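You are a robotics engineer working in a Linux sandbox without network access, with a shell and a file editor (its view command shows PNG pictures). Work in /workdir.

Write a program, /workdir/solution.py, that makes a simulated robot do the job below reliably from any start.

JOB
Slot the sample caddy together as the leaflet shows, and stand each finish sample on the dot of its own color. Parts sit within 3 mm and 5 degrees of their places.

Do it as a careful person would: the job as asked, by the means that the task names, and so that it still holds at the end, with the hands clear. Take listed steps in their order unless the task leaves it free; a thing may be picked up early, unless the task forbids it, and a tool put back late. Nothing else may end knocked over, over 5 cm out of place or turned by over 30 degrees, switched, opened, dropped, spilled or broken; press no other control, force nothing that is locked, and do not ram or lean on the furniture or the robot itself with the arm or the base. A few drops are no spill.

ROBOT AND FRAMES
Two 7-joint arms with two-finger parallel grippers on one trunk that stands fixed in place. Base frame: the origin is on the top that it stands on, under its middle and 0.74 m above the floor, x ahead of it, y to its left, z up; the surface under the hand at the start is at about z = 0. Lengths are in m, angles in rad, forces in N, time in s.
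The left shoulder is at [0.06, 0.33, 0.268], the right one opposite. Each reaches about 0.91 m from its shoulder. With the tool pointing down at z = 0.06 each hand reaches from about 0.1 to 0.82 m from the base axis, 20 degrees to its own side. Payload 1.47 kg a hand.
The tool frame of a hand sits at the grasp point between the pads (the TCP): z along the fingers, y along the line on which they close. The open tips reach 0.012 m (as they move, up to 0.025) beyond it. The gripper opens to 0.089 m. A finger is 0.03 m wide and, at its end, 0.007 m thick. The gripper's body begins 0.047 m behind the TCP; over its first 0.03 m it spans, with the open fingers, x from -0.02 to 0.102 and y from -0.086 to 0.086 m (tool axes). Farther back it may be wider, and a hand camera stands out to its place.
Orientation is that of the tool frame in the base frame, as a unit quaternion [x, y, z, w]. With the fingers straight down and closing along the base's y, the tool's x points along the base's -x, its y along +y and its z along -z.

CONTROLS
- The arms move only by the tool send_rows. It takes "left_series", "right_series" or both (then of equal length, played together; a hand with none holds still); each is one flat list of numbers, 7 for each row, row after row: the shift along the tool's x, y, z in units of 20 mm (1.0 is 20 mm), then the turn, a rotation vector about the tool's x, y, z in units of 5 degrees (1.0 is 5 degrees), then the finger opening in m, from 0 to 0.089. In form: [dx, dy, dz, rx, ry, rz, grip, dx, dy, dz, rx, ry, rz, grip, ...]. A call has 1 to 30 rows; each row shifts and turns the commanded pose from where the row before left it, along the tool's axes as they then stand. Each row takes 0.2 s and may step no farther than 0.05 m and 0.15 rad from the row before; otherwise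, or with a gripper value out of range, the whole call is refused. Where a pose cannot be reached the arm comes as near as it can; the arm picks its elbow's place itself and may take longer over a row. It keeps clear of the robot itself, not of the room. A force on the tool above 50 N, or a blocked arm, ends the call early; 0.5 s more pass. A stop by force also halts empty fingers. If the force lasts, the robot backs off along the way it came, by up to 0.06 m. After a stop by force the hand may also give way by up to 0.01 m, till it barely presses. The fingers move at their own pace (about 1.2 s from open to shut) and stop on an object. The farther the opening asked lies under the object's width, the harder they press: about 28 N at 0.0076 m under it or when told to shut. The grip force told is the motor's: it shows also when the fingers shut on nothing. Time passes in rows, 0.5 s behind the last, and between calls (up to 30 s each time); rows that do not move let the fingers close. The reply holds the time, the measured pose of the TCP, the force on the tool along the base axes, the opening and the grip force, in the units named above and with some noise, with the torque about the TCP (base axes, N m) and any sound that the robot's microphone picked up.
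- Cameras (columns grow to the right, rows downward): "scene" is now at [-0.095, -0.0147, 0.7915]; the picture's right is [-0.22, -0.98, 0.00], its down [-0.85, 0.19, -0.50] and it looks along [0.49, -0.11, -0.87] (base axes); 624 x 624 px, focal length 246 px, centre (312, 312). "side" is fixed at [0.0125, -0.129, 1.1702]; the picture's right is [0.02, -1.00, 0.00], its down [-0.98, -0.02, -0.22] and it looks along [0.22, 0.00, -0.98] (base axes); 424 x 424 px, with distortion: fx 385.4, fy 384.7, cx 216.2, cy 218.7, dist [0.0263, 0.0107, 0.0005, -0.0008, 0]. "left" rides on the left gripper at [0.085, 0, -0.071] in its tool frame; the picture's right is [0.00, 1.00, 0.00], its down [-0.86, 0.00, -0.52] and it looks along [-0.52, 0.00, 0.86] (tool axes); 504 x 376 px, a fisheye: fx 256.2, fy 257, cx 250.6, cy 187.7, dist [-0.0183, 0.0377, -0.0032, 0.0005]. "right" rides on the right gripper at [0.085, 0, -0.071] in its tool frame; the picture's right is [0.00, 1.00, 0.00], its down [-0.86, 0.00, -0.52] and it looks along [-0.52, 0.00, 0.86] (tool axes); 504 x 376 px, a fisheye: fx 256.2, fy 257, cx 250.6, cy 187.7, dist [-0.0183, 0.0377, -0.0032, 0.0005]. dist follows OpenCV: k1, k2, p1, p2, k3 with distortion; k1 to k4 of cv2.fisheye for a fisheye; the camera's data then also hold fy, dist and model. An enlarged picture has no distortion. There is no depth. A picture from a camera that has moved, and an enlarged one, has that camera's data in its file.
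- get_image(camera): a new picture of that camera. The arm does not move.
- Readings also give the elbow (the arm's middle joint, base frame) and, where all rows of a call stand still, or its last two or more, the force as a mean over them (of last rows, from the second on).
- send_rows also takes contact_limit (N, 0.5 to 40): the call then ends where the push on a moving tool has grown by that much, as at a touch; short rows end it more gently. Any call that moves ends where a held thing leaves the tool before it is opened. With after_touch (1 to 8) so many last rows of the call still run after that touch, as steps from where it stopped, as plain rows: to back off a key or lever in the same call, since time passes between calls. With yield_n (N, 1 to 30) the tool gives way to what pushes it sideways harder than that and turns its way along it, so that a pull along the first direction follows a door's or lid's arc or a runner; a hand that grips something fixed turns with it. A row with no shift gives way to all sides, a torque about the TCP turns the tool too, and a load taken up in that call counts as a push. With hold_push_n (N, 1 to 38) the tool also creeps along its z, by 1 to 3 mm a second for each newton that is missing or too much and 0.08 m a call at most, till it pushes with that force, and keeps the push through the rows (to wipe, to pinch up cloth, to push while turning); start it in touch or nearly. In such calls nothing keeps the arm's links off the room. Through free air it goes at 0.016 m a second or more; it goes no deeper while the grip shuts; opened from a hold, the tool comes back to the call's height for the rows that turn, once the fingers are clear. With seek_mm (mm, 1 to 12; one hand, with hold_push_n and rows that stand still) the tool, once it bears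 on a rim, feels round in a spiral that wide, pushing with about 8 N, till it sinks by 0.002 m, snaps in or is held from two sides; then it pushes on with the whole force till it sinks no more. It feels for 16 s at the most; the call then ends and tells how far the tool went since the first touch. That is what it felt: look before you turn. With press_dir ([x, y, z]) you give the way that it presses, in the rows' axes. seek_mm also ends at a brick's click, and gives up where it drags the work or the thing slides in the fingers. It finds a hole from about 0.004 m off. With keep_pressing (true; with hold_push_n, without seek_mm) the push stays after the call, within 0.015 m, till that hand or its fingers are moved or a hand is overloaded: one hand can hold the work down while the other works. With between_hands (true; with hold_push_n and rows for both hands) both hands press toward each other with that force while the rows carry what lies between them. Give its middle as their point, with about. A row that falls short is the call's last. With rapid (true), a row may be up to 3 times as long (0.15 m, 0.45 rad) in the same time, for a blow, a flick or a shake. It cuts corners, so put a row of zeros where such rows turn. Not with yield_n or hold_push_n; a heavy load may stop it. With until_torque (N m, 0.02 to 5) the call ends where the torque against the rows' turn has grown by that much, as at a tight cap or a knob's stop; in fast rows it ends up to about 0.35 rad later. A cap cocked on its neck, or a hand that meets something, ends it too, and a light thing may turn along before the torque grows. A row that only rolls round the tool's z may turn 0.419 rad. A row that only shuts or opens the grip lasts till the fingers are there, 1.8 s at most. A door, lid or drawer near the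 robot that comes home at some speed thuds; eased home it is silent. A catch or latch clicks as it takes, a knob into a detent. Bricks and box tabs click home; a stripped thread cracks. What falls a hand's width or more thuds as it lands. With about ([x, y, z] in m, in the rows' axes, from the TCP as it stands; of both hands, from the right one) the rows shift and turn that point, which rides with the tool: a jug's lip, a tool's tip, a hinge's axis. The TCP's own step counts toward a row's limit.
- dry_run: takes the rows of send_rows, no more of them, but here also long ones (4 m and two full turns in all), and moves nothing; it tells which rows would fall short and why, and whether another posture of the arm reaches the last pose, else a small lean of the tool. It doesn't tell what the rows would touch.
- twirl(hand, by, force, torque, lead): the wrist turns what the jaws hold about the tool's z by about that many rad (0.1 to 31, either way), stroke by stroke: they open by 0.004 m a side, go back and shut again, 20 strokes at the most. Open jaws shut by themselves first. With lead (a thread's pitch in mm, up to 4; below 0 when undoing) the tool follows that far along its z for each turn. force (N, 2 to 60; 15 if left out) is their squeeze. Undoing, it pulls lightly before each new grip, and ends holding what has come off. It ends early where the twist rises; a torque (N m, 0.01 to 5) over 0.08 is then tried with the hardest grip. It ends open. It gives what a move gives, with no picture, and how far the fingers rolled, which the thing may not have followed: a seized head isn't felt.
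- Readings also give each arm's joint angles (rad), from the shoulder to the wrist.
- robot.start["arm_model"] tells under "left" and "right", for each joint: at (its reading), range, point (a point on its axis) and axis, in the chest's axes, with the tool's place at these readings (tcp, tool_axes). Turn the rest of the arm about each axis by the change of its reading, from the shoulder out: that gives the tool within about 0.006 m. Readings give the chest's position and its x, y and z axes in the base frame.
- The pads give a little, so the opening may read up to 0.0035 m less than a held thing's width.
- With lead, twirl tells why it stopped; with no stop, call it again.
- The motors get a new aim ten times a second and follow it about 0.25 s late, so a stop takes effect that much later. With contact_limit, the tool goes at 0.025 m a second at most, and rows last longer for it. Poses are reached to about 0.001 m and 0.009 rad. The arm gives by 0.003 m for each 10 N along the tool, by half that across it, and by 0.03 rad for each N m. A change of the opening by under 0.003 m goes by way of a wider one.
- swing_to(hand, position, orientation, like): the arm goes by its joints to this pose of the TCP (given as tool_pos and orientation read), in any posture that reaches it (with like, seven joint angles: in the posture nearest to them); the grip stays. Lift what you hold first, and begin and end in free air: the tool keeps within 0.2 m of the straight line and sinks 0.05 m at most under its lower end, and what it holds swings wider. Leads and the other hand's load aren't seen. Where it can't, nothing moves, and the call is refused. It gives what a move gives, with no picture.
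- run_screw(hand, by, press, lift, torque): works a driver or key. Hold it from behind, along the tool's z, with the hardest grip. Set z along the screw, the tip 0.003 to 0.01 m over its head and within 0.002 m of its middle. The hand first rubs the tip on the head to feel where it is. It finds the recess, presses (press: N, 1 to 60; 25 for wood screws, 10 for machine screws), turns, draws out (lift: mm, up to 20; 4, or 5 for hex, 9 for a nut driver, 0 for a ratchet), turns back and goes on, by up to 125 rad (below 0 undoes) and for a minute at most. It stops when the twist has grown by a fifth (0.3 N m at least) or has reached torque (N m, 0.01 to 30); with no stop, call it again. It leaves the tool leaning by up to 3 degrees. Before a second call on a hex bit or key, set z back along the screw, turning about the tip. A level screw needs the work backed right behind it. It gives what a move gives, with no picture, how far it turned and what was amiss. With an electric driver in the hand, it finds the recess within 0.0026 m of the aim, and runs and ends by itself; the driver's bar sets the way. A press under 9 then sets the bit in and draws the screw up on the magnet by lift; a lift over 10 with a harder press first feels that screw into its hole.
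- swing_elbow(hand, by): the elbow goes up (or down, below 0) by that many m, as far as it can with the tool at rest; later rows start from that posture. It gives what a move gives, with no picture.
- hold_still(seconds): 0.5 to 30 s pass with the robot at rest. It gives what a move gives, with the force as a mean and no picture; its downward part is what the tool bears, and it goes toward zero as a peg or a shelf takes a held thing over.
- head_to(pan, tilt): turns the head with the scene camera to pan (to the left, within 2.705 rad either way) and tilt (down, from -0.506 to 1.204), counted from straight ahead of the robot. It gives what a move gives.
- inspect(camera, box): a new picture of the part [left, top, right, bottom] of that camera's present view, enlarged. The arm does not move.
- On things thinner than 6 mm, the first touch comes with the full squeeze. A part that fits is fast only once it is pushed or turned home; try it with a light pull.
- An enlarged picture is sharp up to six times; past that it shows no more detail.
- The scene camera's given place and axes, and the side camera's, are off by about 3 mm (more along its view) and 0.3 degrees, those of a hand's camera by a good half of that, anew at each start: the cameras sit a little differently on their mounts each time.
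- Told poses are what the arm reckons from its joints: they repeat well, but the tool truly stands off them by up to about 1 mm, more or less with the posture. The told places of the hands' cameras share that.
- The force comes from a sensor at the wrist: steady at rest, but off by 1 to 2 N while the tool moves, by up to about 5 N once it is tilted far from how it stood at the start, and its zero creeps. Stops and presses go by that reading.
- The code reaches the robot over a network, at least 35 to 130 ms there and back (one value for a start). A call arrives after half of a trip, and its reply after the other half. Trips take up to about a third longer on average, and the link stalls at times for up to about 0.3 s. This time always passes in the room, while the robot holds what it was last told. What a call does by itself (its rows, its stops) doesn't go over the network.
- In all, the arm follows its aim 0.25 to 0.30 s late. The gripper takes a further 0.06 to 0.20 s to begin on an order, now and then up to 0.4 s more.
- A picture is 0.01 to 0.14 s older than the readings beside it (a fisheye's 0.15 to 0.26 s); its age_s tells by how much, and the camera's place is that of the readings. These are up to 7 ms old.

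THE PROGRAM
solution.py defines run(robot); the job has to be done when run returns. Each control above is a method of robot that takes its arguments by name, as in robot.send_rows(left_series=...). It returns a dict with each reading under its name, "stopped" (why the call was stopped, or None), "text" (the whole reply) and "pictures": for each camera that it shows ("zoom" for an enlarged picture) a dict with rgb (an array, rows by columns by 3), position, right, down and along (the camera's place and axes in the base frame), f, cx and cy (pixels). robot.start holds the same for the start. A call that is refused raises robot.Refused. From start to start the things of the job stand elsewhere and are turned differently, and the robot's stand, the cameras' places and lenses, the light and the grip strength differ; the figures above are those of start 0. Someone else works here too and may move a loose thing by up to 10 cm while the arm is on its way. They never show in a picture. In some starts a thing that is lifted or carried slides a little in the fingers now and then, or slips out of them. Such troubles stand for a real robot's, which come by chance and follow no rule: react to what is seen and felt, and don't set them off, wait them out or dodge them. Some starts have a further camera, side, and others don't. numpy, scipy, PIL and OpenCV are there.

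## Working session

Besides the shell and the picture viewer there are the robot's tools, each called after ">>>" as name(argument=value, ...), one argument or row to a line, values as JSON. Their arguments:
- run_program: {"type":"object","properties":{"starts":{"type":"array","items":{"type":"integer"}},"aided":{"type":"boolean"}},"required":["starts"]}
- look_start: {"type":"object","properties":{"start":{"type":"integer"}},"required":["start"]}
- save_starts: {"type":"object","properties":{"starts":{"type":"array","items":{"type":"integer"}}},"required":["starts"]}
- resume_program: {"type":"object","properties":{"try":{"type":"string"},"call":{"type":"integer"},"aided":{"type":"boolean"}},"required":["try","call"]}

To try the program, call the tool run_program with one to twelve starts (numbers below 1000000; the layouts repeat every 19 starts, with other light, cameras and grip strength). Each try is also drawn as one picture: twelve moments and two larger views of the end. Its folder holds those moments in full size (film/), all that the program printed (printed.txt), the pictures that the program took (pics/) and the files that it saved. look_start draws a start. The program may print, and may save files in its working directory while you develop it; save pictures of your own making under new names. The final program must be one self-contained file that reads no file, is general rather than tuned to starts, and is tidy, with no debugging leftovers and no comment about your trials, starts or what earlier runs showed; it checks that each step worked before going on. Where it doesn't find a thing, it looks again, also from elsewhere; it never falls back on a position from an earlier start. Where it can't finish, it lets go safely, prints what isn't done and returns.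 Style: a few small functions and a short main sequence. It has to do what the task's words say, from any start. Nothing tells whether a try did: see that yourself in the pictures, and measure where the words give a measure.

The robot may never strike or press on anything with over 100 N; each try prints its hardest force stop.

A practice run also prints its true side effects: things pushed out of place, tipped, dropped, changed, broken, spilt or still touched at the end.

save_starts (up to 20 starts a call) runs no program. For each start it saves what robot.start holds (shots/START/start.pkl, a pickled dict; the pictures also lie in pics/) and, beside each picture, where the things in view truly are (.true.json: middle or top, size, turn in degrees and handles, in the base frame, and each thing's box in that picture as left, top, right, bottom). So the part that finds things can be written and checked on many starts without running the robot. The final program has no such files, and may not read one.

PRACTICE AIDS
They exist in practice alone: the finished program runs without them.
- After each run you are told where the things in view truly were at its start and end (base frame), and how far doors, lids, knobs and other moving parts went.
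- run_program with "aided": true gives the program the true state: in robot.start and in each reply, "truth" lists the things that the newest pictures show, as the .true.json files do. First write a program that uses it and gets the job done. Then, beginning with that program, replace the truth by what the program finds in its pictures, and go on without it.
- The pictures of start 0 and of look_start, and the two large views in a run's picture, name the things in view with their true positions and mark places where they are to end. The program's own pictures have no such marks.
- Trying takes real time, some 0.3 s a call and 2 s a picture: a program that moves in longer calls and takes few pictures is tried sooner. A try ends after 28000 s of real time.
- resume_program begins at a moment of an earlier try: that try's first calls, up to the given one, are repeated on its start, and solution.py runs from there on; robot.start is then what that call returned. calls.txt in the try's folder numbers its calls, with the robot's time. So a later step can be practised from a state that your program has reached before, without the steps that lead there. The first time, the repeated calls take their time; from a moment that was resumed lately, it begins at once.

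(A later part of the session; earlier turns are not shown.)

```bash
cd /workdir; cat src/p5_cell.py
```

```text
# ---------------------------------------------------------------- the work place and what is known of it

REST = np.array([1.45, 0.1, -1.2, 1.0, 0.0, 0.9])
HOVER, TRAVEL = 0.17, 0.145
DOWN = pose(ry=np.pi)
STANDING = [(SAMPLE, pose()[None]), (CLIP, pose(rz=np.arange(0, 90, 15) * DEG))]
PROPPED = pose(z=0.036, ry=-68 * DEG) @ pose(z=-0.04)
FALLEN = [(SAMPLE, np.vstack([pose(rz=np.arange(0, 180, 15) * DEG) @ ATTITUDES[SAMPLE][1],
                              pose(rz=np.arange(0, 360, 15) * DEG) @ PROPPED]))]


def floor(height):
    return boxes((-2000, 2000, -2000, 2000, -500, height / MM))


class Cell:
    """The two arms, the room around them, the caddy and the loose things on the bench."""

    def __init__(self, robot):
        self.robot = robot
        self.arms = [Arm(robot, hand) for hand in ("left", "right")]
        self.out = set(self.arms)
        self.walls, self.ground = boxes(), lattice(0, 0.5, -0.35, 0.35, 0.004)
        self.caddy, self.racks, self.loose = [], {}, []
        self.scene_mount, self.setbacks, self.rests = np.eye(4), 0, STANDING
        self.last_let_go = self.arms[0].tool[:3, 3]

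    @property
    def base(self):
        return self.caddy[0]

    def things(self, but=None):
        return joined([thing.boxes for thing in self.caddy + self.loose if thing is not but] + list(self.racks.values()))

    def count(self, shape):
        return sum(thing.shape is shape for thing in self.loose)

    def forget(self, thing):
        self.loose = [other for other in self.loose if other is not thing]

    def other(self, arm):
        return self.arms[arm is self.arms[0]]

    def room(self, arm, parked=True):
        """What the arm has to keep clear of, apart from the bench and the things on it. A loaded arm is not parked."""
        other = self.other(arm)
        q = np.r_[REST, other.q[6]] if parked and not other.load else other.q
        return self.walls + POST + other.boxes_at(q, loaded=not parked)

    def obstacles(self, arm, but):
        return self.room(arm).grown(8 * MM) + floor(0) + self.things(but)

    def built(self):
        """The base and what is in it, as one shape."""
        solids = [solid.at(inv(self.base.T) @ thing.T) for thing in self.caddy for solid in thing.shape.solids]
        return Shape("caddy", solids, BASE.boxes, 3 * MM, marks=BASE.marks)

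    # moving about

    def go(self, arm, q, height=TRAVEL):
        for posture in arm.route(q, self.room(arm, parked=False) + floor(TRAVEL), height):
            arm.swing(posture)

    def park(self, arm, **height):
        if arm in self.out:
            self.go(arm, np.r_[REST, arm.q[6]], **height)
            self.out.remove(arm)

    def travel(self, arm, q):
        if not self.other(arm).load:
            self.park(self.other(arm))
        self.out.add(arm)
        try:
            self.go(arm, q)
        except Failed:
            arm.dead_ends = np.vstack([arm.dead_ends, q])
            raise

    # looking

    def picture(self, data, mount=np.eye(4)):
        picture = Picture(data, mount)
        picture.screens = self.walls + POST + joined(arm.boxes_at(arm.q, loaded=False) for arm in self.arms)
        picture.mat = commonest_tone(picture, self.ground[::5, ::5], picture.screens + self.things())
        return picture

    def look(self, arm):
        arm.call("hold_still", seconds=0.5)
        return self.picture(self.robot.get_image(camera=arm.hand)["pictures"][arm.hand], arm.mount)

    def zoom(self, T):
        """An enlarged picture of the place T by the scene camera."""
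        middle = np.clip(self.scene.project(T[:3, 3]), 60, self.scene.size - 60).astype(int)
        reply = self.robot.inspect(camera="scene", box=np.r_[middle - 60, middle + 60].tolist())
        return self.picture(reply["pictures"]["zoom"], self.scene_mount)

    def view(self, picture, but=None):
        return picture, picture.screens + self.things(but)

    def find_room(self):
        """Find the bench and its walls, take the arms out of the way, and look again for all of it and the base."""
        self.caddy, self.racks, self.loose = [], {}, []
        for _ in range(2):
            self.walls = boxes()
            self.scene = self.picture(self.robot.get_image(camera="scene")["pictures"]["scene"])
            self.bench, self.ground, self.walls = find_bench(self.scene, self.scene.screens)
            for arm in self.arms:
                self.park(arm, height=min(0.24, arm.tool[2, 3] - 0.04))
        base = find_base(self.scene, self.scene.screens, self.bench, self.ground)
        if base.score < 0.4:
            raise Failed("the base is not in view")
        self.caddy = [Thing(BASE, base.T)]

    def look_round(self, arm, T):
        """Pictures of the place T from four sides."""
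        above, pictures = T @ pose(z=0.24, rz=np.arange(8) * np.pi / 4) @ DOWN, []
        q, cost = arm.postures_for(above[:, None], arm.hand_boxes(arm.gap), self.room(arm))
        if np.isinf(cost.min()):
            raise Failed(f"the {arm.hand} hand cannot get to where it could look")
        for roll in np.linspace(-2.4, 2.4, 4) * np.sign(-arm.q[6] or 1):
            self.travel(arm, np.r_[q[cost.argmin(), :6], roll])
            pictures.append(self.look(arm))
        return pictures

    def calibrate(self, arm):
        """Look at the base from all sides: that tells its pose and how the hand camera sits on its mount."""
        base, pictures = self.base, self.look_round(arm, self.base.T)
        views = [self.view(picture, but=base) for picture in pictures]
        near = base.T @ grid(x=(0.018, 0.003), y=(0.018, 0.003))
        seen = np.array([locate([view], BASE, near, 2 * MM, doubt(5, 5, 0, 0, 0, 1)).T for view in views])
        errors = seen[:, :3, 3].mean(0) - seen[:, :3, 3]
        rough = pose(*np.mean([error @ picture.T[:3, :3] for error, picture in zip(errors, pictures)], 0))
        for picture in pictures:
            picture.T = picture.T @ rough
        fit = refine(views, BASE, pose(*errors[0]) @ seen[0], doubt(5, 5, 0, 0, 0, 1), 3 * MM, doubt(2, 2, 2, 0.2, 0.2, 0.2))
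        if fit.score < 0.75:
            raise Failed(f"the {arm.hand} hand camera does not see the base")
        base.T, arm.mount = fit.T, arm.mount @ rough @ fit.mount
        for picture in pictures:
            picture.T = picture.T @ fit.mount
        return pictures

    def calibrate_scene(self, picture):
        """From its picture of the base, whose pose is known, tell how the scene camera sits on its mount."""
        fit = refine([self.view(picture, but=self.base)], BASE, self.base.T, doubt(), 12 * MM, doubt(3, 3, 4, 0.3, 0.3, 0.3))
        if fit.score < 0.5:
            raise Failed("the scene camera does not see the base")
        self.scene_mount = self.scene_mount @ fit.mount

    def caddy_view(self, picture):
        held = joined(arm.load.boxes.at(arm.tool) for arm in self.arms if arm.load)
        return picture, picture.screens + held + joined(thing.boxes for thing in self.loose)

    def follow_caddy(self, picture):
        """Fit the caddy in a picture and note where it has been pushed to. Returns the pose as that picture has it."""
        T, shape, view = self.base.T, self.built(), self.caddy_view(picture)
        near = T @ grid(x=(0.008, 0.002), y=(0.008, 0.002), rz=(3 * DEG, DEG))
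        fit = track([view], shape, T, near, doubt(2, 2, 0.5, 0.2, 0.2, 1))
        if fit.share < 0.65:
            rests = pose(z=BASE_TOP, rz=heading(T) + np.arange(-30, 31, 3) * DEG)
            fits = search(*view, shape, rests, self.ground[norm(self.ground - T[:3, 3], axis=-1) < 0.12])
            fit = max([fit] + [other for other in fits if other.score > 0.65], key=lambda fit: fit.score)
        if fit.score < 0.55:
            raise Failed("the caddy is not seen well")
        for thing in self.caddy:
            thing.T = pose(*fit.T[:2, 3], BASE_TOP, rz=heading(fit.T)) @ inv(T) @ thing.T
        return fit.T

    def look_twice(self, arm, T):
        """Pictures of the place T by a hand camera and the scene camera, made to agree on the caddy, and its pose."""
        picture, close_up = self.look(arm), self.zoom(T)
        base = self.follow_caddy(picture) if apart(pose(*T[:2, 3]), self.base.T) < 0.13 else self.base.T
        fit = refine([self.caddy_view(close_up)], self.built(), base, doubt(), 4 * MM, doubt(2, 2, 1, 0.05, 0.05, 0.1))
        if fit.share > 0.6:
            close_up.T = close_up.T @ fit.mount
        return [picture, close_up], base

    def find_racks(self, pictures):
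        """Look for the racks that are not known yet; the boards in them become loose things."""
        for shape, boards in RACKS:
            if shape not in self.racks:
                rests = pose(rz=heading(self.bench) + np.arange(4) * np.pi / 2)
                fits = (fit for picture in pictures for fit in search(*self.view(picture), shape, rests, self.ground))
                if fit := next((fit for fit in fits if fit.share > 0.68 and fit.shown > 0.7), None):
                    T = refine([self.view(picture) for picture in pictures], shape, fit.T, doubt(2, 2, 0, 0, 0, 1), 2 * MM).T
                    self.racks[shape] = shape.boxes[:1].at(T)
                    self.loose += [Thing(board.shape, T @ board.T) for board in boards]

    def find_lost_board(self, shape):
        """Look for a board about where a hand last let go, and farther off after setbacks."""
        near = self.last_let_go * [1, 1, 0] + [*RANDOM.normal(0, 0.008 * self.setbacks, 2), 0.03]
        views = [self.view(picture) for picture in self.look_round(self.arms[int(near[1] < 0)], pose(*near))]
        fit = find_board(views, shape, near, self.caddy + self.loose)
        if fit.score < 0.65:
            raise Failed(f"the {shape.name} has fallen and is not found")
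        self.loose.insert(0, Thing(shape, fit.T))
        return self.loose[0]

    def discover(self, picture, shape, rests):
        """A sample or a wooden clip in the picture that is not known yet."""
        view = picture, picture.screens + self.things().grown(3 * MM)
        for fit in search(*view, shape, rests, self.ground[norm(self.ground - picture.eye, axis=-1) < 0.6]):
            color = disc_color(*view, Thing(shape, fit.T).top)
            is_likely = color[0] - color[2] > (0.34 if shape is CLIP else -np.inf)
            if is_likely and fit.share > 0.7 and fit.shown > 0.7 and stands_out(*view, shape, fit.T):
                return Thing(shape, fit.T, [color])

    def scan(self, picture):
        """Bring the list of samples and clips up to date with a picture."""
        self.loose = [thing for thing in self.loose if not is_gone(*self.view(picture, but=thing), thing)]
        for thing in self.loose:
            thing.colors.append(disc_color(*self.view(picture, but=thing), thing.top))
        for shape, rests in self.rests:
            while self.count(shape) < 12 and (thing := self.discover(picture, shape, rests)):
                self.loose.append(thing)

    def in_sight(self, picture, screens, spots):
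        """Which spots of the bench are near enough and wholly in view, with room for a thing on them."""
        seen = norm(spots - picture.eye, axis=1) < 0.55
        for offset in ((0, 0, 0.02), (0, 0, 0.08), (0.02, 0, 0), (-0.02, 0, 0), (0, 0.02, 0), (0, -0.02, 0)):
            seen[seen] = picture.sees(spots[seen] + offset, screens)
        return seen

    def lookouts(self, spots):
        """Arms and postures to look from, first those whose camera sees the most of the spots."""
        options = []
        for arm in self.arms:
            q, screens = RANDOM.permutation(arm.pool[arm.pool_tools[:, 2, 3] < 0.42])[:250], self.room(arm) + self.things()
            for posture in q[arm.room_left(q, self.room(arm) + floor(TRAVEL), TRAVEL) > 0.04]:
                count = self.in_sight(arm.sight(posture), screens + arm.boxes_at(posture), spots).sum()
                options.append((count / (6 + norm(posture - arm.q) + 3 * (arm not in self.out)), arm, posture))
        return [option[1:] for option in sorted(options, key=lambda option: -option[0])]

    def look_at(self, spots):
        for arm, posture in self.lookouts(spots)[:6]:
            with suppress(Failed):
                self.travel(arm, posture)
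                return self.look(arm)
        raise Failed("no arm gets to where it could look")

    def survey(self, done, pictures=()):
        """Look over the bench from one place after another until `done` is true."""
        spots = self.ground[7:-7:5, 7:-7:5].reshape(-1, 3)
        pictures, unseen = list(pictures), spots
        for looks in range(30):
            if done():
                return
            if looks > 12:
                self.rests = STANDING + FALLEN
            picture = pictures.pop() if pictures else self.look_at(unseen)
            self.find_racks([picture])
            self.scan(picture)
            seen = self.in_sight(*self.view(picture), unseen)
            unseen = unseen[~seen] if pictures or 0 < seen.mean() < 1 else spots
        raise Failed("not all parts are found")
```

```bash
cd /workdir; cat src/p6_work.py
```

```text
# ---------------------------------------------------------------- planning a grip

@dataclass
class Grip:
    """The tool's pose in a thing's frame, the thing's width between the pads, and the opening to take it with."""
    T: np.ndarray
    width: float
    opening: float
    cost: float = 0.0

    @property
    def release(self):
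        return min(self.width + 7 * MM, self.opening)


def grips(width, opening, rows, frames=pose()[None]):
    """Grips, best first, from rows of the finger tips' x and z and the tool's lean in each frame (mm and degrees)."""
    tool = DOWN @ pose(z=-tip_reach(width * MM))
    return [Grip(frame @ pose(x * MM, 0, z * MM, ry=lean * DEG) @ tool, width * MM, opening * MM, 2 * rank ** 0.8)
            for rank, (x, z, lean) in enumerate(rows) for frame in frames]


def edge_grips(*places):
    """Grips across a board that lies flat or aslant, from rows of their distance along it, middle and width (mm)."""
    found = []
    for slant, (x, middle, width) in itertools.product(np.array([0, 15, -15, 30, -30]) * DEG, places):
        across, high = abs(pose(rz=slant)[:2, :2]) @ [width, 6]
        frames = pose(z=middle * MM, rx=slant + np.array([1, -1]) * np.pi / 2)
        found += grips(across, across + 10, [(end, 0.6 - high / 2, 0) for end in {x, -x}], frames)
    return [replace(grip, cost=0.5 * rank) for rank, grip in enumerate(found)]


@dataclass
class Handling:
    """How high above its seat a kind of part can first touch and is past all rims, and its grips in each attitude.

    The first grip of a thing on its side is the one that serves best to stand it up."""
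    entry: float
    inside: float
    grips: list


LEANS = (0, 15, -15, 30, -30, 45, -45)
CUBE_GRIPS = [(0, 14, lean) for lean in LEANS[:5]] + [(x, 14, lean) for x in (7, -7) for lean in LEANS]
FALLEN_CUBE_GRIPS = [(-4, 11.5, -35), (0, 15.5, 55), (15, 14, 0), (-15, 14, 0)] + CUBE_GRIPS
ROLLER_GRIPS = [(-8, 14.5, -35), (8, 17.5, 55)] + [(x, 14, lean) for x in (0, 25, -25) for lean in LEANS[:5]]
HANDLING = {
    DIVIDER: Handling(0.01, 0.005, [grips(6, 24, [(0, 20, 0), (0, 22, -15), (0, 22, 15), (-20, 20, 0)]),
                                    edge_grips((28, 20, 60), (57, 25, 50)), []]),
    LONG_SIDE: Handling(0.05, 0.005, [grips(6, 24, [(-64, 22, 0), (-64, 33, -25), (-67, 32, -20), (-70, 32, -15),
                                                    (-72, 33, -10)]),
                                      edge_grips((0, 25, 50), (64, 25, 50), (96, 25, 50)), []]),
    HANDLE: Handling(0.05, 0.005, [grips(6, 24, [(-25, 95, 0), (-10, 97, -15)]), edge_grips((96, 25, 50)), []]),
    CLIP: Handling(0.012, 0.006, [grips(23, 33, CUBE_GRIPS),
                                  grips(23, 33, FALLEN_CUBE_GRIPS, inv(ATTITUDES[CLIP][1]) @ CLIP.turns),
                                  grips(23, 33, FALLEN_CUBE_GRIPS, [inv(ATTITUDES[CLIP][2])])]),
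    SAMPLE: Handling(0.06, 0.02, [grips(45, 55, [(0, 63, lean) for lean in LEANS]),
                                  grips(45, 55, ROLLER_GRIPS, [inv(ATTITUDES[SAMPLE][1])])
                                  + grips(80, 89, [(0, 0, 0)], [pose(z=0.04) @ UPRIGHT])])}


@dataclass
class Way:
    """How an arm gets to a grip of a thing at T: from a posture at hovering height down a straight line."""
    cost: float
    thing: Thing = None
    arm: Arm = None
    grip: Grip = None
    T: np.ndarray = None
    posture: np.ndarray = None
    seats: np.ndarray = None

    @property
    def back(self):
        return upward(self.thing.shape, self.T, self.grip.T)

    def tool(self, height=0.0):
        """The tool's pose at that height above the grip, on this way to the thing as it was last measured."""
        return shifted(self.thing.T @ self.grip.T, height * self.back)


def upward(shape, poses, grip):
    """The way back from a grip, for each m of height: along the tool for a thing on the mat, else straight up."""
    along = (poses @ grip)[..., :3, 2]
    return np.where(shape.boxes.at(poses).lowest()[..., None] < 3 * MM, along / along[..., 2:], [0, 0, 1])


def shifted(T, shift):
    return pose(*np.moveaxis(shift, -1, 0)) @ T


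def ways_in(cell, arm, thing, poses, grip):
    """For a thing at each of the poses, the tool's way from hovering height to the grip, and the room left on it."""
    hand, tools = arm.hand_boxes(grip.opening), poses @ grip.T
    rise = np.maximum(HOVER - np.minimum(thing.shape.boxes.at(poses).lowest(), hand.at(tools).lowest()), 0.1)
    paths = shifted(tools[:, None], (upward(thing.shape, poses, grip.T) * rise[:, None])[:, None] * np.linspace([1], [0], 9))
    gaps = hand.at(paths.reshape(-1, 4, 4)).gap(cell.obstacles(arm, but=thing))
    return paths, gaps.reshape(len(paths), -1).min(1)


def best_way(cell, arm, thing, poses, grip):
    """The best of those ways, chosen more freely after setbacks; its cost is infinite where there is none."""
    poses = poses[((poses @ grip.T)[:, 2, 2] < -0.5) & (abs((poses @ grip.T)[:, 2, 1]) < 0.3)]
    if not len(poses):
        return Way(np.inf)
    paths, gaps = ways_in(cell, arm, thing, poses, grip)
    free, hand = np.flatnonzero(gaps > 0.5 * MM), arm.hand_boxes(grip.opening)
    if not len(free):
        return Way(np.inf)
    q, cost = arm.postures_for(paths[free], hand, cell.obstacles(arm, but=thing))
    aloof = hand.at(paths[free].reshape(-1, 4, 4)).gap(cell.room(arm) + arm.balls[arm.link < 1])
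    cost += 0.01 / gaps[free] + np.interp(aloof.reshape(len(free), -1).min(1), [0.008, 0.02, 0.028], [80, 8, 0])
    cost += RANDOM.uniform(0, 4 * cell.setbacks, len(free))
    return Way(cost.min(), thing, arm, grip, poses[free[cost.argmin()]], q[cost.argmin()])


def plan(cell, thing, seats):
    """The best way to take a thing so that it can be put at one of the seats (in the base's frame).

    A lying board only has to be taken: the other hand will put it in."""
    best = Way(np.inf)
    for grip in HANDLING[thing.shape].grips[thing.tipped]:
        for arm in (arm for arm in cell.arms if not arm.load):
            way = best_way(cell, arm, thing, thing.T @ thing.shape.turns, grip)
            if way.cost < best.cost and not thing.is_lying_board:
                way.cost += best_way(cell, arm, thing, cell.base.T @ seats, replace(grip, opening=grip.release)).cost
            way.cost += grip.cost + (arm not in cell.out)
            best = min(best, way, key=lambda way: way.cost)
        if best.cost < grip.cost + 14:
            break
    return replace(best, seats=seats)


# ---------------------------------------------------------------- taking and placing

def measure(cell, pictures, thing, span):
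    """Fit a thing that should lie within `span` of where it was last seen; else it is no longer known."""
    place, turn = pose(*thing.middle, rz=heading(thing.T)), 12 * DEG * (thing.shape is CLIP or thing.tipped)
    if thing.shape in BOARDS and not thing.tipped:
        near = grid(x=(4 * span, 2 * MM), y=(span, 2 * MM), rx=(8 * DEG, 2 * DEG), rz=(4 * DEG * (cell.setbacks > 0), 2 * DEG))
        spread = doubt(3, 3, 1.5, 1, 1, 1) if cell.setbacks else doubt(3, 3, 0.3, 1, 0.2, 1)
    else:
        near, spread = grid(x=(span, 2 * MM), y=(span, 2 * MM), rz=(turn, 6 * DEG)), rest_doubt(thing, 3, 5, slack=0.2)
    views = [cell.view(picture, but=thing) for picture in pictures]
    fit = track(views, thing.shape, thing.T, place @ near @ inv(place) @ thing.T, spread)
    if fit.score < 0.6:
        cell.forget(thing)
        cell.scan(pictures[-1])
        raise Failed(f"the {thing.shape.name} is not where it was")
    thing.T = fit.T
    if thing.shape is CLIP and (seen := clip_attitude(*views[-1], thing))[:3, 2] @ thing.T[:3, 2] < 0.7:
        thing.T = seen
        raise Failed("the corner clip lies on another face")


def feel(arm, *targets):
    """Go gently through free air."""
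    if arm.move(*targets, contact_limit=6) or apart(arm.tool, targets[-1]) > 3 * MM:
        raise Failed(f"the {arm.hand} hand is held up on its way")


def rise(arm, back):
    """Draw the hand back to hovering height, along `back`."""
    height = HOVER - arm.hand_boxes(arm.gap, arm.load).at(arm.aim).lowest()
    if height > 5 * MM:
        arm.move(shifted(arm.aim, back * height))


def holds(way):
    return abs(way.arm.gap - way.grip.width) < 3 * MM


def between_pads(T, nominal):
    """A held thing's pose T in the tool's frame, as far as flat pads let it differ from the nominal one."""
    return pose(*vector(T @ inv(nominal)) * [1, 0, 1, 0, 1, 0]) @ nominal


def take(cell, way):
    """Measure a thing from above, a board also from one side, then take it and lift it."""
    arm, thing = way.arm, way.thing
    thing.T = way.T
    cell.travel(arm, way.posture)
    hover = arm.aim
    aside = 0.1 * np.sign((inv(hover) @ cell.base.T)[1, 3]) * (thing.shape in BOARDS)
    arm.move(hover @ pose(y=aside), opening=way.grip.opening)
    pictures = [cell.look(arm)]
    measure(cell, pictures, thing, 0.01)
    cell.scan(pictures[0])
    if ways_in(cell, arm, thing, thing.T[None], way.grip)[1] < 0:
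        raise Failed(f"something is in the way of the {thing.shape.name}")
    if aside:
        arm.move(hover)
    try:
        feel(arm, way.tool(0.045))
        measure(cell, pictures + [cell.look(arm)], thing, 0.004)
        feel(arm, way.tool(0.04), way.tool())
        arm.move(opening=0)
        if not holds(way):
            arm.move(opening=way.grip.opening)
            raise Failed(f"the fingers did not close on the {thing.shape.name}")
        arm.load = Thing(thing.shape, between_pads(inv(arm.tool) @ thing.T, inv(way.grip.T)))
        cell.forget(thing)
    finally:
        rise(arm, way.back)


def corners_apart(shape, A, B):
    return norm(apply(A, core(shape, 1)) - apply(B, core(shape, 1)), axis=1).max()


def measure_held(arm, pictures):
    """The held thing's pose in the tool's frame. The two pictures tell whether it has slid in the fingers."""
    shape, held, tool = arm.load.shape, arm.load.T, pictures[0].T @ inv(arm.camera @ arm.mount)
    views = [(picture, picture.screens) for picture in pictures]
    if shape in BOARDS:
        slides = pose(z=0.02) @ grid(x=(0.01, 0.002), z=(0.022, 0.002), ry=(18 * DEG, 1.5 * DEG)) @ pose(z=-0.02)
        fit = track(views, shape, tool @ held, tool @ slides @ held, doubt(1.5, 0.4, 1.5, 0.12, 1.5, 0.06))
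    else:
        slides = pose(z=-0.008) @ grid(z=(0.008, 0.001))
        fit = track(views, shape, tool @ held, slides @ tool @ held, doubt(0, 0.4, 1.5, 0.12, 0, 0.06))
    if fit.share < 0.5 and shape in BOARDS:
        raise Failed(f"the {shape.name} is not seen well in the fingers")
    seen = between_pads(inv(tool) @ fit.T, held)
    if fit.share > 0.72 and corners_apart(shape, seen, held) > 3 * MM:
        arm.load.T = seen
    return inv(tool) @ refine(views[:1], shape, tool @ arm.load.T, doubt(0.1, 0.4, 0.05, 0.12, 0.05, 0.06), 1.5 * MM).T


def line_up(cell, way, seat):
    """The tool pose that puts the held thing at the seat; the caddy is measured in the same picture as the thing."""
    arm, before = way.arm, cell.base.T
    pictures, base = cell.look_twice(arm, arm.tool @ arm.load.T)
    if not holds(way):
        raise Failed(f"the {arm.load.shape.name} has left the fingers")
    grip, goal = replace(way.grip, T=inv(measure_held(arm, pictures))), base @ seat
    if apart(goal, before @ seat) > 0.015:
        raise Failed("the caddy has been moved")
    if ways_in(cell, arm, arm.load, goal[None], grip)[1] < -2 * MM:
        raise Failed(f"the {arm.load.shape.name} is held too badly to be put in")
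    return goal @ grip.T


def lower(way, home):
    """Lower the held thing to its seat; where it stays on a rim, feel round for the way in."""
    arm, shape, how = way.arm, way.thing.shape, HANDLING[way.thing.shape]

    def is_above(height):
        return arm.tool[2, 3] - home[2, 3] > height and holds(way)

    def sink():
        arm.move(pose(z=home[2, 3] - 0.006 - arm.aim[2, 3]) @ arm.aim, contact_limit=8)

    arm.move(pose(z=how.entry + 0.002) @ home, pose(z=-0.006) @ home, contact_limit=8)
    if is_above(2.5 * MM):
        arm.press(15)
        sink()
    if is_above(how.inside):
        arm.press(1, seek_mm=3)
        sink()
    lag = (home - arm.tool)[:2, 3]
    if shape is SAMPLE and not is_above(how.inside) and norm(lag) > 0.8 * MM:
        arm.move(pose(z=0.005) @ arm.aim, pose(*lag, 0.005) @ arm.aim)
        sink()
    if is_above(how.inside) or not holds(way):
        raise Failed(f"the {shape.name} does not go in")


def let_go(cell, way):
    way.arm.move(opening=way.grip.release)
    way.arm.load, cell.last_let_go = None, way.arm.tool[:3, 3]
    cell.loose.append(way.thing)


def put(cell, taken):
    """Carry the held thing over one of its seats, line it up, push it home and let go.

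    A thing that slips out above its seat is first looked for in that seat, like one that was put there."""
    arm, thing = taken.arm, taken.thing
    if not holds(taken):
        raise Failed(f"the {thing.shape.name} has left the fingers")
    way = best_way(cell, arm, thing, cell.base.T @ taken.seats, replace(taken.grip, opening=taken.grip.release))
    if np.isinf(way.cost):
        raise Failed(f"the {thing.shape.name} cannot be brought to its place")
    cell.travel(arm, way.posture)
    seat = inv(cell.base.T) @ way.T
    try:
        feel(arm, shifted(line_up(cell, way, seat), (HANDLING[thing.shape].entry + 0.006) * way.back))
        lower(way, line_up(cell, way, seat))
    except Failed:
        if holds(way):
            rise(arm, way.back)
            raise
        cell.rests = STANDING + FALLEN
    thing.T = cell.base.T @ seat
    let_go(cell, way)
    rise(arm, way.back)


def put_back(cell, way):
    """Set the held thing down where it was taken from or, with no way back, right below the hand."""
    arm = way.arm
    with suppress(Failed):
        cell.travel(arm, way.posture)
        feel(arm, way.tool(0.08), way.tool(0.003))
    if holds(way):
        arm.move(pose(z=-0.004 - arm.load.boxes.at(arm.aim).lowest()) @ arm.aim, contact_limit=6)
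    let_go(cell, way)
    rise(arm, way.back)


def hand_over(cell, held):
    """Hold a board, taken by its edges, upright in the air, and let the other hand take it by its faces."""
    giver, inward = held.arm, -1 if held.arm.hand == "left" else 1
    if not holds(held):
        raise Failed(f"the {held.thing.shape.name} has left the fingers")
    tools = pose(0.35, 0, 0.25) @ grid(x=(0.05, 0.05), y=(0.1, 0.1), rz=(np.pi, np.pi / 8)) @ inv(giver.load.T)
    tools = tools[inward * tools[:, 1, 2] > 0.3]
    q, cost = giver.postures_for(tools[:, None], giver.hand_boxes(giver.gap, giver.load), cell.room(giver) + floor(TRAVEL))
    if np.isinf(cost.min()):
        raise Failed(f"the {giver.hand} hand cannot hold the {held.thing.shape.name} out")
    cell.travel(giver, q[np.argmin(cost + RANDOM.uniform(0, 2, len(cost)))])
    way = plan(cell, Thing(held.thing.shape, giver.tool @ giver.load.T), held.seats)
    if np.isinf(way.cost):
        raise Failed(f"the {held.thing.shape.name} cannot be handed over")
    take(cell, way)
    giver.load = None
    giver.move(opening=held.grip.opening)
    giver.move(giver.aim @ pose(z=-0.06))
    return way


def carry(cell, way):
    """Take a thing and put it at one of its seats. If that fails, it is put back, or looked for if it has fallen.

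    Returns the way of the hand that put it there."""
    take(cell, way)
    try:
        if way.thing.is_lying_board:
            way = retry(3, hand_over, cell, way)
        retry(4, put, cell, way)
        return way
    except Failed:
        if holds(way):
            put_back(cell, way)
        else:
            way.arm.load, cell.last_let_go = None, way.arm.tool[:3, 3]
            cell.loose.insert(0, way.thing)
            cell.rests = STANDING + FALLEN
        raise


def drag(cell, thing):
    """Draw a fallen board with the finger tips to where it lies as well and has more room for the fingers."""
    touch, points = Grip(DOWN @ pose(z=-tip_reach(0) - 0.005), 0, 0), core(thing.shape, 0.7)
    points = apply(thing.T, points[points[:, 1] == 0])
    ways = (best_way(cell, arm, thing, pose(*point, rz=heading(thing.T) + np.arange(4) * np.pi / 2), touch)
            for point in sorted(points, key=lambda point: norm(point - thing.middle)) for arm in cell.arms)
    if not (way := next((way for way in ways if way.cost < 100), None)):
        raise Failed(f"the {thing.shape.name} lies out of reach")
    arm, tool, shifts = way.arm, way.T @ touch.T, grid(x=(0.06, 0.015), y=(0.06, 0.015))
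    around, moving = cell.obstacles(arm, but=thing), thing.boxes.at(pose(z=0.003)) + arm.hand_boxes(0).at(tool)
    passage = np.min([moving.at(pose(*part * shifts[:, :3, 3].T)).gap(around) for part in (0.33, 0.67, 1)], 0)
    support = Boxes(shifts[:, None] @ pose(*thing.middle), np.zeros((1, 4))).gap(around)
    room = np.max([arm.hand_boxes(grip.opening + 0.008).at(shifts @ T @ grip.T).gap(around)
                   for grip in HANDLING[thing.shape].grips[1] for T in thing.T @ thing.shape.turns], 0)
    worth = 3 * np.minimum(passage, 0) + np.minimum(room, MM) - 0.2 * support - 0.01 * abs(apart(shifts, pose()) - 0.04)
    cell.travel(arm, way.posture)
    arm.move(opening=0)
    arm.move(pose(z=-0.012) @ tool, contact_limit=5)
    arm.move(shifts[np.argmax(worth + RANDOM.uniform(0, 0.1 * MM * cell.setbacks, len(worth)))] @ arm.aim, step=0.005, hold_push_n=6)
    cell.forget(thing)
    cell.last_let_go = arm.tool[:3, 3]
    rise(arm, np.array([0, 0, 1]))
```

```bash
cd /workdir; cat src/p7_job.py; cat log.py; cat res.py bdrop.py drop.py slip.py
```

```text
# ---------------------------------------------------------------- the job

@dataclass
class Place:
    """Where a part belongs, in the base's frame; a sample's place has the color of its dot."""
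    shape: Shape
    T: np.ndarray
    color: np.ndarray = None


def leaflet_places():
    """The places in the order of the leaflet's steps."""
    return ([Place(DIVIDER, pose(0, y * MM)) for y in SLOTS_Y]
            + [Place(LONG_SIDE, pose(x * MM, rz=np.pi / 2)) for x in SIDES_X] + [Place(HANDLE, pose(rz=np.pi / 2))]
            + [Place(CLIP, pose(x * MM, y * MM, 38 * MM)) for x in SIDES_X for y in (96, -96)]
            + [Place(SAMPLE, pose(x * MM, y * MM)) for x, y in DOTS])


def all_found(cell, places):
    return all(cell.count(place.shape) >= sum(other.shape is place.shape for other in places) for place in places)


def prepare(cell, places):
    """Find the room and the base, calibrate the cameras, read the dots' colors and find the parts."""
    cell.find_room()
    base = cell.base
    close_up = cell.zoom(base.T)
    pictures = [picture for arm in cell.arms for picture in cell.calibrate(arm)]
    cell.find_racks(pictures)
    cell.survey(lambda: all_found(cell, places), pictures)
    cell.calibrate_scene(close_up)
    for place in places:
        if place.shape is SAMPLE:
            place.color = np.nanmedian([disc_color(*cell.view(picture, but=base), base.T @ place.T) for picture in pictures], 0)


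def parts_for(cell, places):
    """The loose things that could fill the first place; samples are paired with the dots by their colors."""
    things = [thing for thing in cell.loose if thing.shape is places[0].shape]
    if places[0].shape is not SAMPLE:
        return things
    change = np.array([[thing.color - place.color for thing in things] for place in places])
    change -= 0.7 * change.mean(-1, keepdims=True)
    return [things[linear_sum_assignment((change ** 2).sum(-1))[1][0]]]


def free_spots(cell):
    """Seats on the mat in front of the robot, well apart, with room all round, and turned every way."""
    spots, best = cell.ground[15:-15:5, 15:-15:5].reshape(-1, 3), []
    spots = spots[spots[:, 0] > 0.1]
    around = cell.things() + cell.room(cell.arms[0]) + cell.room(cell.arms[1])
    worth = Boxes(pose(*spots.T)[:, None] @ pose(z=0.02), np.zeros((1, 4))).gap(around, far=0.14)
    worth -= 0.1 * norm(spots - cell.base.T[:3, 3], axis=1)
    for _ in range(8):
        best.append(pose(*spots[worth.argmax()], rz=np.arange(8) * np.pi / 4))
        worth[norm(spots - spots[worth.argmax()], axis=1) < 0.15] = -1
    return inv(cell.base.T) @ np.vstack(best)


def can_stand_up(cell, thing, seat):
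    """Whether a thing that lies on its side at the seat can be taken there so as to stand it up."""
    grip = HANDLING[thing.shape].grips[1][0]
    return any(best_way(cell, arm, thing, cell.base.T @ seat @ thing.shape.turns, grip).cost < 60 for arm in cell.arms)


def detours(cell, thing, seats):
    """Ways to carry a thing to a free spot first, turning it up if it has fallen, or to clear away one beside it."""
    spots = free_spots(cell)
    for tipped, attitude in enumerate(ATTITUDES.get(thing.shape, [])[:thing.tipped + 1]):
        way = plan(cell, thing, (spots @ attitude)[[tipped != 1 or can_stand_up(cell, thing, spot @ attitude) for spot in spots]])
        yield replace(way, cost=way.cost + 30 + 90 * tipped)
    for other in [other for other in cell.loose if other.shape in ATTITUDES and 0 < apart(other.T, thing.T) < 0.2]:
        way = plan(cell, other, spots)
        cell.loose.remove(other)
        way.cost += plan(cell, thing, spots if thing.tipped else seats).cost + 30
        cell.loose.append(other)
        yield way


def next_way(cell, things, seats):
    """The way to carry one of the things to one of the seats or, where that is much harder, a detour.

    A thing that no grip serves for is to be looked for anew."""
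    ways = []
    for thing in things:
        ways.append(Way(np.inf) if thing.tipped else plan(cell, thing, seats))
        if ways[-1].cost < 40:
            return ways[-1]
    way = min([*ways, *detours(cell, things[0], seats)], key=lambda way: way.cost)
    if np.isinf(way.cost):
        cell.forget(things[0])
        raise Failed(f"no grip serves for the {things[0].shape.name}")
    return way


def is_seated(cell, arm, thing):
    """Whether a thing is seen at the seat where it was just put, at first or second sight; else it is loose."""
    seat, is_board = inv(cell.base.T) @ thing.T, thing.shape in BOARDS
    near = pose(z=0.006 * is_board) @ grid(x=(0.006, 0.002), y=(0.006, 0.002), z=(0.006 * is_board, 0.002))
    spread = doubt(1.5, 1.5, 1.5, 1, 1, 1) if is_board else doubt(1.5, 1.5, 0, 0, 0, 1)
    for again in (False, True):
        if again:
            arm.move(arm.aim @ pose(z=-0.03, rz=0.6))
        pictures, base = cell.look_twice(arm, thing.T)
        fit = track([cell.view(picture, but=thing) for picture in pictures], thing.shape, base @ seat, base @ seat @ near, spread)
        if fit.share > 0.5 and apart(fit.T, base @ seat) < 3.2 * MM:
            thing.T = cell.base.T @ seat
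            return True
    thing.T = fit.T
    return False


def way_to_lost_board(cell, shape, seats):
    """Find a board that has fallen, and the way to take it; where there is none, drag it aside."""
    thing = cell.find_lost_board(shape)
    way = plan(cell, thing, seats)
    if np.isinf(way.cost):
        drag(cell, thing)
        raise Failed(f"the {shape.name} lies where it cannot be taken")
    return way


def fill(cell, places):
    """Put the right part into the first of the places, trying again where something goes wrong."""
    place = places[0]
    seats, trouble = place.T @ place.shape.turns, f"the {place.shape.name} does not stay in its place"
    for cell.setbacks in range(12):
        cell.loose = [thing for thing in cell.loose if not thing.is_lying_board]
        is_lost = place.shape in BOARDS and not all_found(cell, [other for other in places if other.shape is place.shape])
        cell.survey(lambda: is_lost or all_found(cell, places))
        try:
            way = way_to_lost_board(cell, place.shape, seats) if is_lost else next_way(cell, parts_for(cell, places), seats)
            way = carry(cell, way)
            if way.seats is seats and is_seated(cell, way.arm, way.thing):
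                cell.forget(way.thing)
                return cell.caddy.append(way.thing)
        except Failed as failure:
            trouble = str(failure)
    raise Failed(trouble)


def run(robot):
    cell, places = Cell(robot), leaflet_places()
    try:
        retry(3, prepare, cell, places)
        while places:
            fill(cell, places)
            places.pop(0)
    except Failed as failure:
        print(f"Stopped: {failure}. Not placed: {', '.join(place.shape.name for place in places)}.")
    for arm in cell.arms:
        with suppress(Failed):
            cell.park(arm)


# ---- development logging
import time, pickle
np.set_printoptions(suppress=True, precision=2, linewidth=220)
K6 = np.array([1e3] * 3 + [180 / np.pi] * 3)
NCALL = [0]
LOG = []
TRUTH = {}
GUARD = 1900
def say(*a):
    LOG.append(f"{time.process_time():.0f} #{NCALL[0]} " + " ".join(str(x) for x in a))
    open("log.txt", "a").write(LOG[-1] + "\n")
class Spy:
    def __init__(s, robot): s.robot, s.start, s.Refused = robot, robot.start, robot.Refused
    def __getattr__(s, name):
        def f(**k):
            try: r = getattr(s.robot, name)(**k)
            except s.Refused as e:
                say("REFUSED (FAILED-like)", name, {a: np.round(b, 3).tolist() if isinstance(b, list) else b for a, b in k.items()}, e); raise
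            NCALL[0] += 1
            if r.get("clock", 0) > GUARD:
                print("GUARD"); summary(); raise SystemExit("guard")
            for t in r.get("truth") or []: TRUTH[t["name"], tuple(t["centre"])] = t
            if name in ("send_rows", "swing_to"):
                h = k.get("hand") or ("left" if "left_series" in k else "right")
                extra = [l for l in r["text"].split("\n") if not l.startswith(("left_", "right_", "left joints", "right joints", "clock", "chest", "head", "truth", "stopped"))]
                say("   ", name, h, r["clock"], np.array(r[h + "_tool_pos"]) * 1e3, "F", r[h + "_ft_force"], "gap", r[h + "_finger_gap"], r[h + "_finger_force"],
                    {a: b for a, b in k.items() if not a.endswith("series") and a not in ("hand", "position", "orientation", "like")} or "", (r["stopped"] or "").replace("the force on the tool changed by as much as was asked; the commanded pose now lies on the row's line, as far along as the tool got", "touch"), " | ".join(extra)[:300])
            elif name in ("get_image", "inspect"): say("    picture", k["camera"])
            return r
        return f
def wrap(owner, name, show):
    old = owner[name] if isinstance(owner, dict) else getattr(owner, name)
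    def new(*a, **k):
        try: out = old(*a, **k)
        except Failed as e:
            say(name, "FAILED", e); raise
        m = show(out, *a, **k)
        if m is not None: say(name, m)
        return out
    if isinstance(owner, dict): owner[name] = new
    else: setattr(owner, name, new)
def fitstr(f): return f"{vector(f.T) * K6} share {f.share:.2f} shown {f.shown:.2f}"
wrap(globals(), "search", lambda f, p, s, shape, *a: f"{shape.name} {fitstr(f[0])}" if f and f[0].share > 0.4 else None)
def dump(p, cell, *a):
    pickle.dump(dict(data=p.data, T=p.T, mat=p.mat, screens=(p.screens.T, p.screens.size), caddy=[(t.shape.name, t.T) for t in cell.caddy],
                     loose=[(t.shape.name, t.T, list(t.colors)) for t in cell.loose], racks={s.name: (b.T, b.size) for s, b in cell.racks.items()},
                     bench=getattr(cell, "bench", None), ground=cell.ground[[0, -1]][:, [0, -1]], walls=(cell.walls.T, cell.walls.size),
                     load={a.hand: a.load and (a.load.shape.name, a.load.T) for a in cell.arms}, tools={a.hand: a.tool for a in cell.arms}, q={a.hand: a.q for a in cell.arms}), open(f"look_{NCALL[0]:04d}.pkl", "wb"))
wrap(Cell, "picture", dump)
wrap(globals(), "is_gone", lambda g, p, s, t: f"{t.shape.name} {t.T[:3, 3] * 1e3}" if g else None)
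wrap(Cell, "calibrate", lambda o, c, a: f"{a.hand} base {vector(c.caddy[0].T) * K6} mount {vector(a.mount) * K6}")
wrap(globals(), "take", lambda o, c, w: None)
_take = take
def take(c, w):
    t = w.thing
    say(f"plan {t.shape.name} at {t.middle * 1e3} tipped {t.tipped} axis {t.T[:3, 2]} arm {w.arm.hand} grip {vector(w.grip.T @ inv(DOWN)) * K6} q {w.posture} cost {w.cost:.0f}", (t.color, np.isfinite(t.colors).all(1).sum()) if t.shape is SAMPLE else "")
    return _take(c, w)
_refine = refine
def refine(views, shape, T, *a):
    f = _refine(views, shape, T, *a)
    import sys
    who = sys._getframe(1).f_code.co_name
    if who not in ("search", "locate"): say("  refine", who, shape.name, fitstr(f), f"close {f.closeness:.2f} moved", vector(inv(T) @ f.T) * K6)
    return f
wrap(globals(), "locate", lambda f, v, shape, poses, *a: f"{shape.name} {fitstr(f)} close {f.closeness:.2f} moved {vector(inv(poses[len(poses) // 2]) @ f.T) * K6}")
wrap(globals(), "line_up", lambda T, c, w, seat: f"tool off home {vector(inv(T) @ w.arm.tool) * K6} lag {vector(inv(w.arm.aim) @ w.arm.tool) * K6}")
wrap(globals(), "lower", lambda ok, w, home: f"off {(w.arm.tool - home)[:3, 3] * 1e3}")
wrap(globals(), "is_seated", lambda ok, *a: f"{ok}" if ok else "no (FAILED-like)")
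wrap(globals(), "put", lambda o, c, w: f"done at {w.thing.middle * 1e3} tipped {w.thing.tipped}")
wrap(globals(), "put_back", lambda *a: "done")
wrap(globals(), "clip_attitude", lambda T, p, s, t: f"{t.T[:3, 2]} -> {T[:3, 2]}")
wrap(globals(), "next_way", lambda w, c, things, seats: None if w.seats is seats else "RELAY FAILED-like")
_between = between_pads
def between_pads(T, nominal):
    import sys
    f, out = sys._getframe(1), _between(T, nominal)
    if f.f_code.co_name == "measure_held" and corners_apart(f.f_locals["shape"], out, nominal) > 3 * MM: say("SLID (FAILED-like)", f.f_locals["shape"].name, vector(inv(nominal) @ out) * K6)
    return out
wrap(Cell, "survey", lambda *a: None)
wrap(Cell, "calibrate_scene", lambda o, c, p: f"{vector(c.scene_mount) * K6}")
wrap(globals(), "prepare", lambda o, c, places: "\n" + "\n".join([f"{t.shape.name} {(vector(t.T) * K6)[[0, 1, 5]]} {t.color if t.shape is SAMPLE else ''}" for t in c.loose] + [f"dot {p.color}" for p in places[11:]]))
NAMED = {k: v for k, v in list(globals().items()) if isinstance(v, Shape) or isinstance(v, type) and v.__module__ == Shape.__module__}
NAMED.update({f"rack{i}": r[0] for i, r in enumerate(RACKS)})
class Packer(pickle.Pickler):
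    def persistent_id(s, o):
        if isinstance(o, Spy): return "robot"
        if isinstance(o, (Shape, type)): return next((k for k, v in NAMED.items() if v is o), None)
class Unpacker(pickle.Unpickler):
    def persistent_load(s, k): return NAMED[k]
_fill = fill
def fill(c, places):
    say("=====", 17 - len(places), places[0].shape.name)
    Packer(open(f"state_{17 - len(places):02d}_{NCALL[0]}.pkl", "wb")).dump((c, places))
    return _fill(c, places)
RESUME = RESUME_CALL = None
_run = run
def run(robot):
    if RESUME:
        global Cell, leaflet_places, prepare
        NAMED["robot"] = Spy(robot)
        cell, places = Unpacker(open(RESUME, "rb")).load()
        NCALL[0] = RESUME_CALL
        cell.rests = STANDING + FALLEN
        for a in cell.arms: a.reading = robot.start; a.aim = a.tool; a.opening = a.gap
        Cell, leaflet_places, prepare = (lambda r: cell), (lambda: places), (lambda *a: None)
    _run(Spy(robot))
    summary()
def summary():
    print("calls", NCALL, "cpu", round(time.process_time()), *[l[:110] for l in LOG if "FAILED" in l and "SLID" not in l][:SHOW], sep="\n")
SHOW = 12
RESUME, RESUME_CALL = "/workdir/runs/022_start85/state_16_621.pkl", 635

# ---- development: let one board slip on the way to its seat and take pictures of where it lands
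B_RNG = np.random.default_rng()
B_STEP = int(B_RNG.choice([0, 1, 2, 3, 0, 1, 2, 3, 4, 5, 6]))
B_STOP = True
_put3 = put
def put(c, taken):
    arm, thing = taken.arm, taken.thing
    if len(c.caddy) - 1 != B_STEP or getattr(c, "slipped", False): return _put3(c, taken)
    c.slipped = True
    way = best_way(c, arm, thing, c.base.T @ taken.seats, replace(taken.grip, opening=taken.grip.release))
    if thing.shape is DIVIDER and B_RNG.random() < 0.5:
        c.travel(arm, way.posture)
        home, height = line_up(c, way, inv(c.base.T) @ way.T), B_RNG.uniform(0.02, 0.15)
        arm.move(pose(z=height) @ home)
        arm.move(opening=0.01)
        say("DROPPED", thing.shape.name, "step", B_STEP, "from", round(height * 1e3))
    else:
        share = B_RNG.uniform(0.05, 0.8)
        q = arm.q + (way.posture - arm.q) * share
        arm.swing(q)
        ahead = arm.tool_at(q + (way.posture - q) * 0.05)[:3, 3] - arm.aim[:3, 3]
        arm.move(shifted(arm.aim, unit(ahead * [1, 1, 0]) * 0.1), opening=0.012, step=0.025)
        say("DROPPED", thing.shape.name, "step", B_STEP, "in swing", round(share, 2))
    arm.move(pose(z=0.26 - arm.aim[2, 3]) @ arm.aim)
    arm.move(opening=0)
    if B_STOP:
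        arm.load = None
        arm.move(opening=0.085)
        mid = pose(*(arm.aim[:2, 3]), rz=heading(c.base.T))
        for dx, dy, rz in ((0, 0.08, 0), (0, -0.08, 0), (-0.03, 0, np.pi / 2)):
            T = mid @ pose(dx, dy, 0.23, rz=rz) @ DOWN
            q, cost = arm.postures_for(np.array([T, T @ pose(rz=np.pi)])[:, None], arm.hand_boxes(arm.gap), c.room(arm))
            with suppress(Failed):
                if np.isfinite(cost.min()): c.travel(arm, q[cost.argmin()]); c.look(arm)
        c.park(arm); c.zoom(mid)
        print([l for l in LOG if "DROPPED" in l]); raise SystemExit
    raise Failed("forced slip")

# ---- development: drop things on purpose to practise the recovery
DROP_RNG = np.random.default_rng()
DROPS = {CLIP: 2, SAMPLE: 2}
GUARD, SHOW = 2600, 3
_take2 = take
def take(c, w):
    _take2(c, w)
    shape, arm = w.thing.shape, w.arm
    left = {CLIP: 4, SAMPLE: 6}.get(shape, 0) - sum(t.shape is shape for t in c.caddy)
    if DROPS.get(shape) and not getattr(c, "dropped", None) == len(c.caddy) and DROP_RNG.random() < DROPS[shape] / left + 0.2:
        DROPS[shape] -= 1; c.dropped = len(c.caddy)
        tilt = DROP_RNG.choice([-1, 1]) * DROP_RNG.uniform(0.2, 0.5)
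        hover = arm.aim
        arm.move(hover @ pose(**{DROP_RNG.choice(["rx", "ry"]): tilt}))
        arm.move(opening=w.grip.opening + 0.004)
        arm.move(hover, opening=0)
        arm.move(opening=0)
        say("DROPPED", shape.name)

# ---- development: let things slip on purpose on the way down to their seats
SLIP_RNG = np.random.default_rng()
SLIPS = {LONG_SIDE: 0.6, HANDLE: 0.7, SAMPLE: 0.7}
GUARD, SHOW = 2600, 3
_line_up2 = line_up
def line_up(c, w, seat):
    home = _line_up2(c, w, seat)
    arm, shape = w.arm, w.thing.shape
    key = len(c.caddy)
    if getattr(c, "chosen", (None,))[0] != key:
        c.chosen = [key, SLIP_RNG.random() < SLIPS.get(shape, 0) and SLIP_RNG.uniform(0.02, 0.14)]
    height, entry = c.chosen[1], HANDLING[shape].entry + 0.006
    low = arm.aim[2, 3] - home[2, 3] < entry + 0.01
    if height and (height > entry or low):
        c.chosen[1] = 0
        top = arm.aim[2, 3] - home[2, 3]
        if low: arm.move(pose(z=entry - 0.004) @ home, pose(z=height) @ home, contact_limit=8)
        else:
            end = shifted(home, entry * w.back)
            arm.move(arm.aim @ pose(*vector(inv(arm.aim) @ end) * (top - height) / (top - entry)))
        arm.move(opening=w.grip.width + 0.004)
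        arm.move(arm.aim, pose(z=0.03) @ arm.aim)
        arm.move(opening=0)
        say("DROPPED", shape.name, "from", round(height * 1e3))
        raise Failed("forced slip")
    return home
_fill2 = fill
def fill(c, places):
    try: _fill2(c, places)
    except Failed as e:
        say("GAVE UP FAILED", e)
        if places[0].shape is not SAMPLE: raise
```

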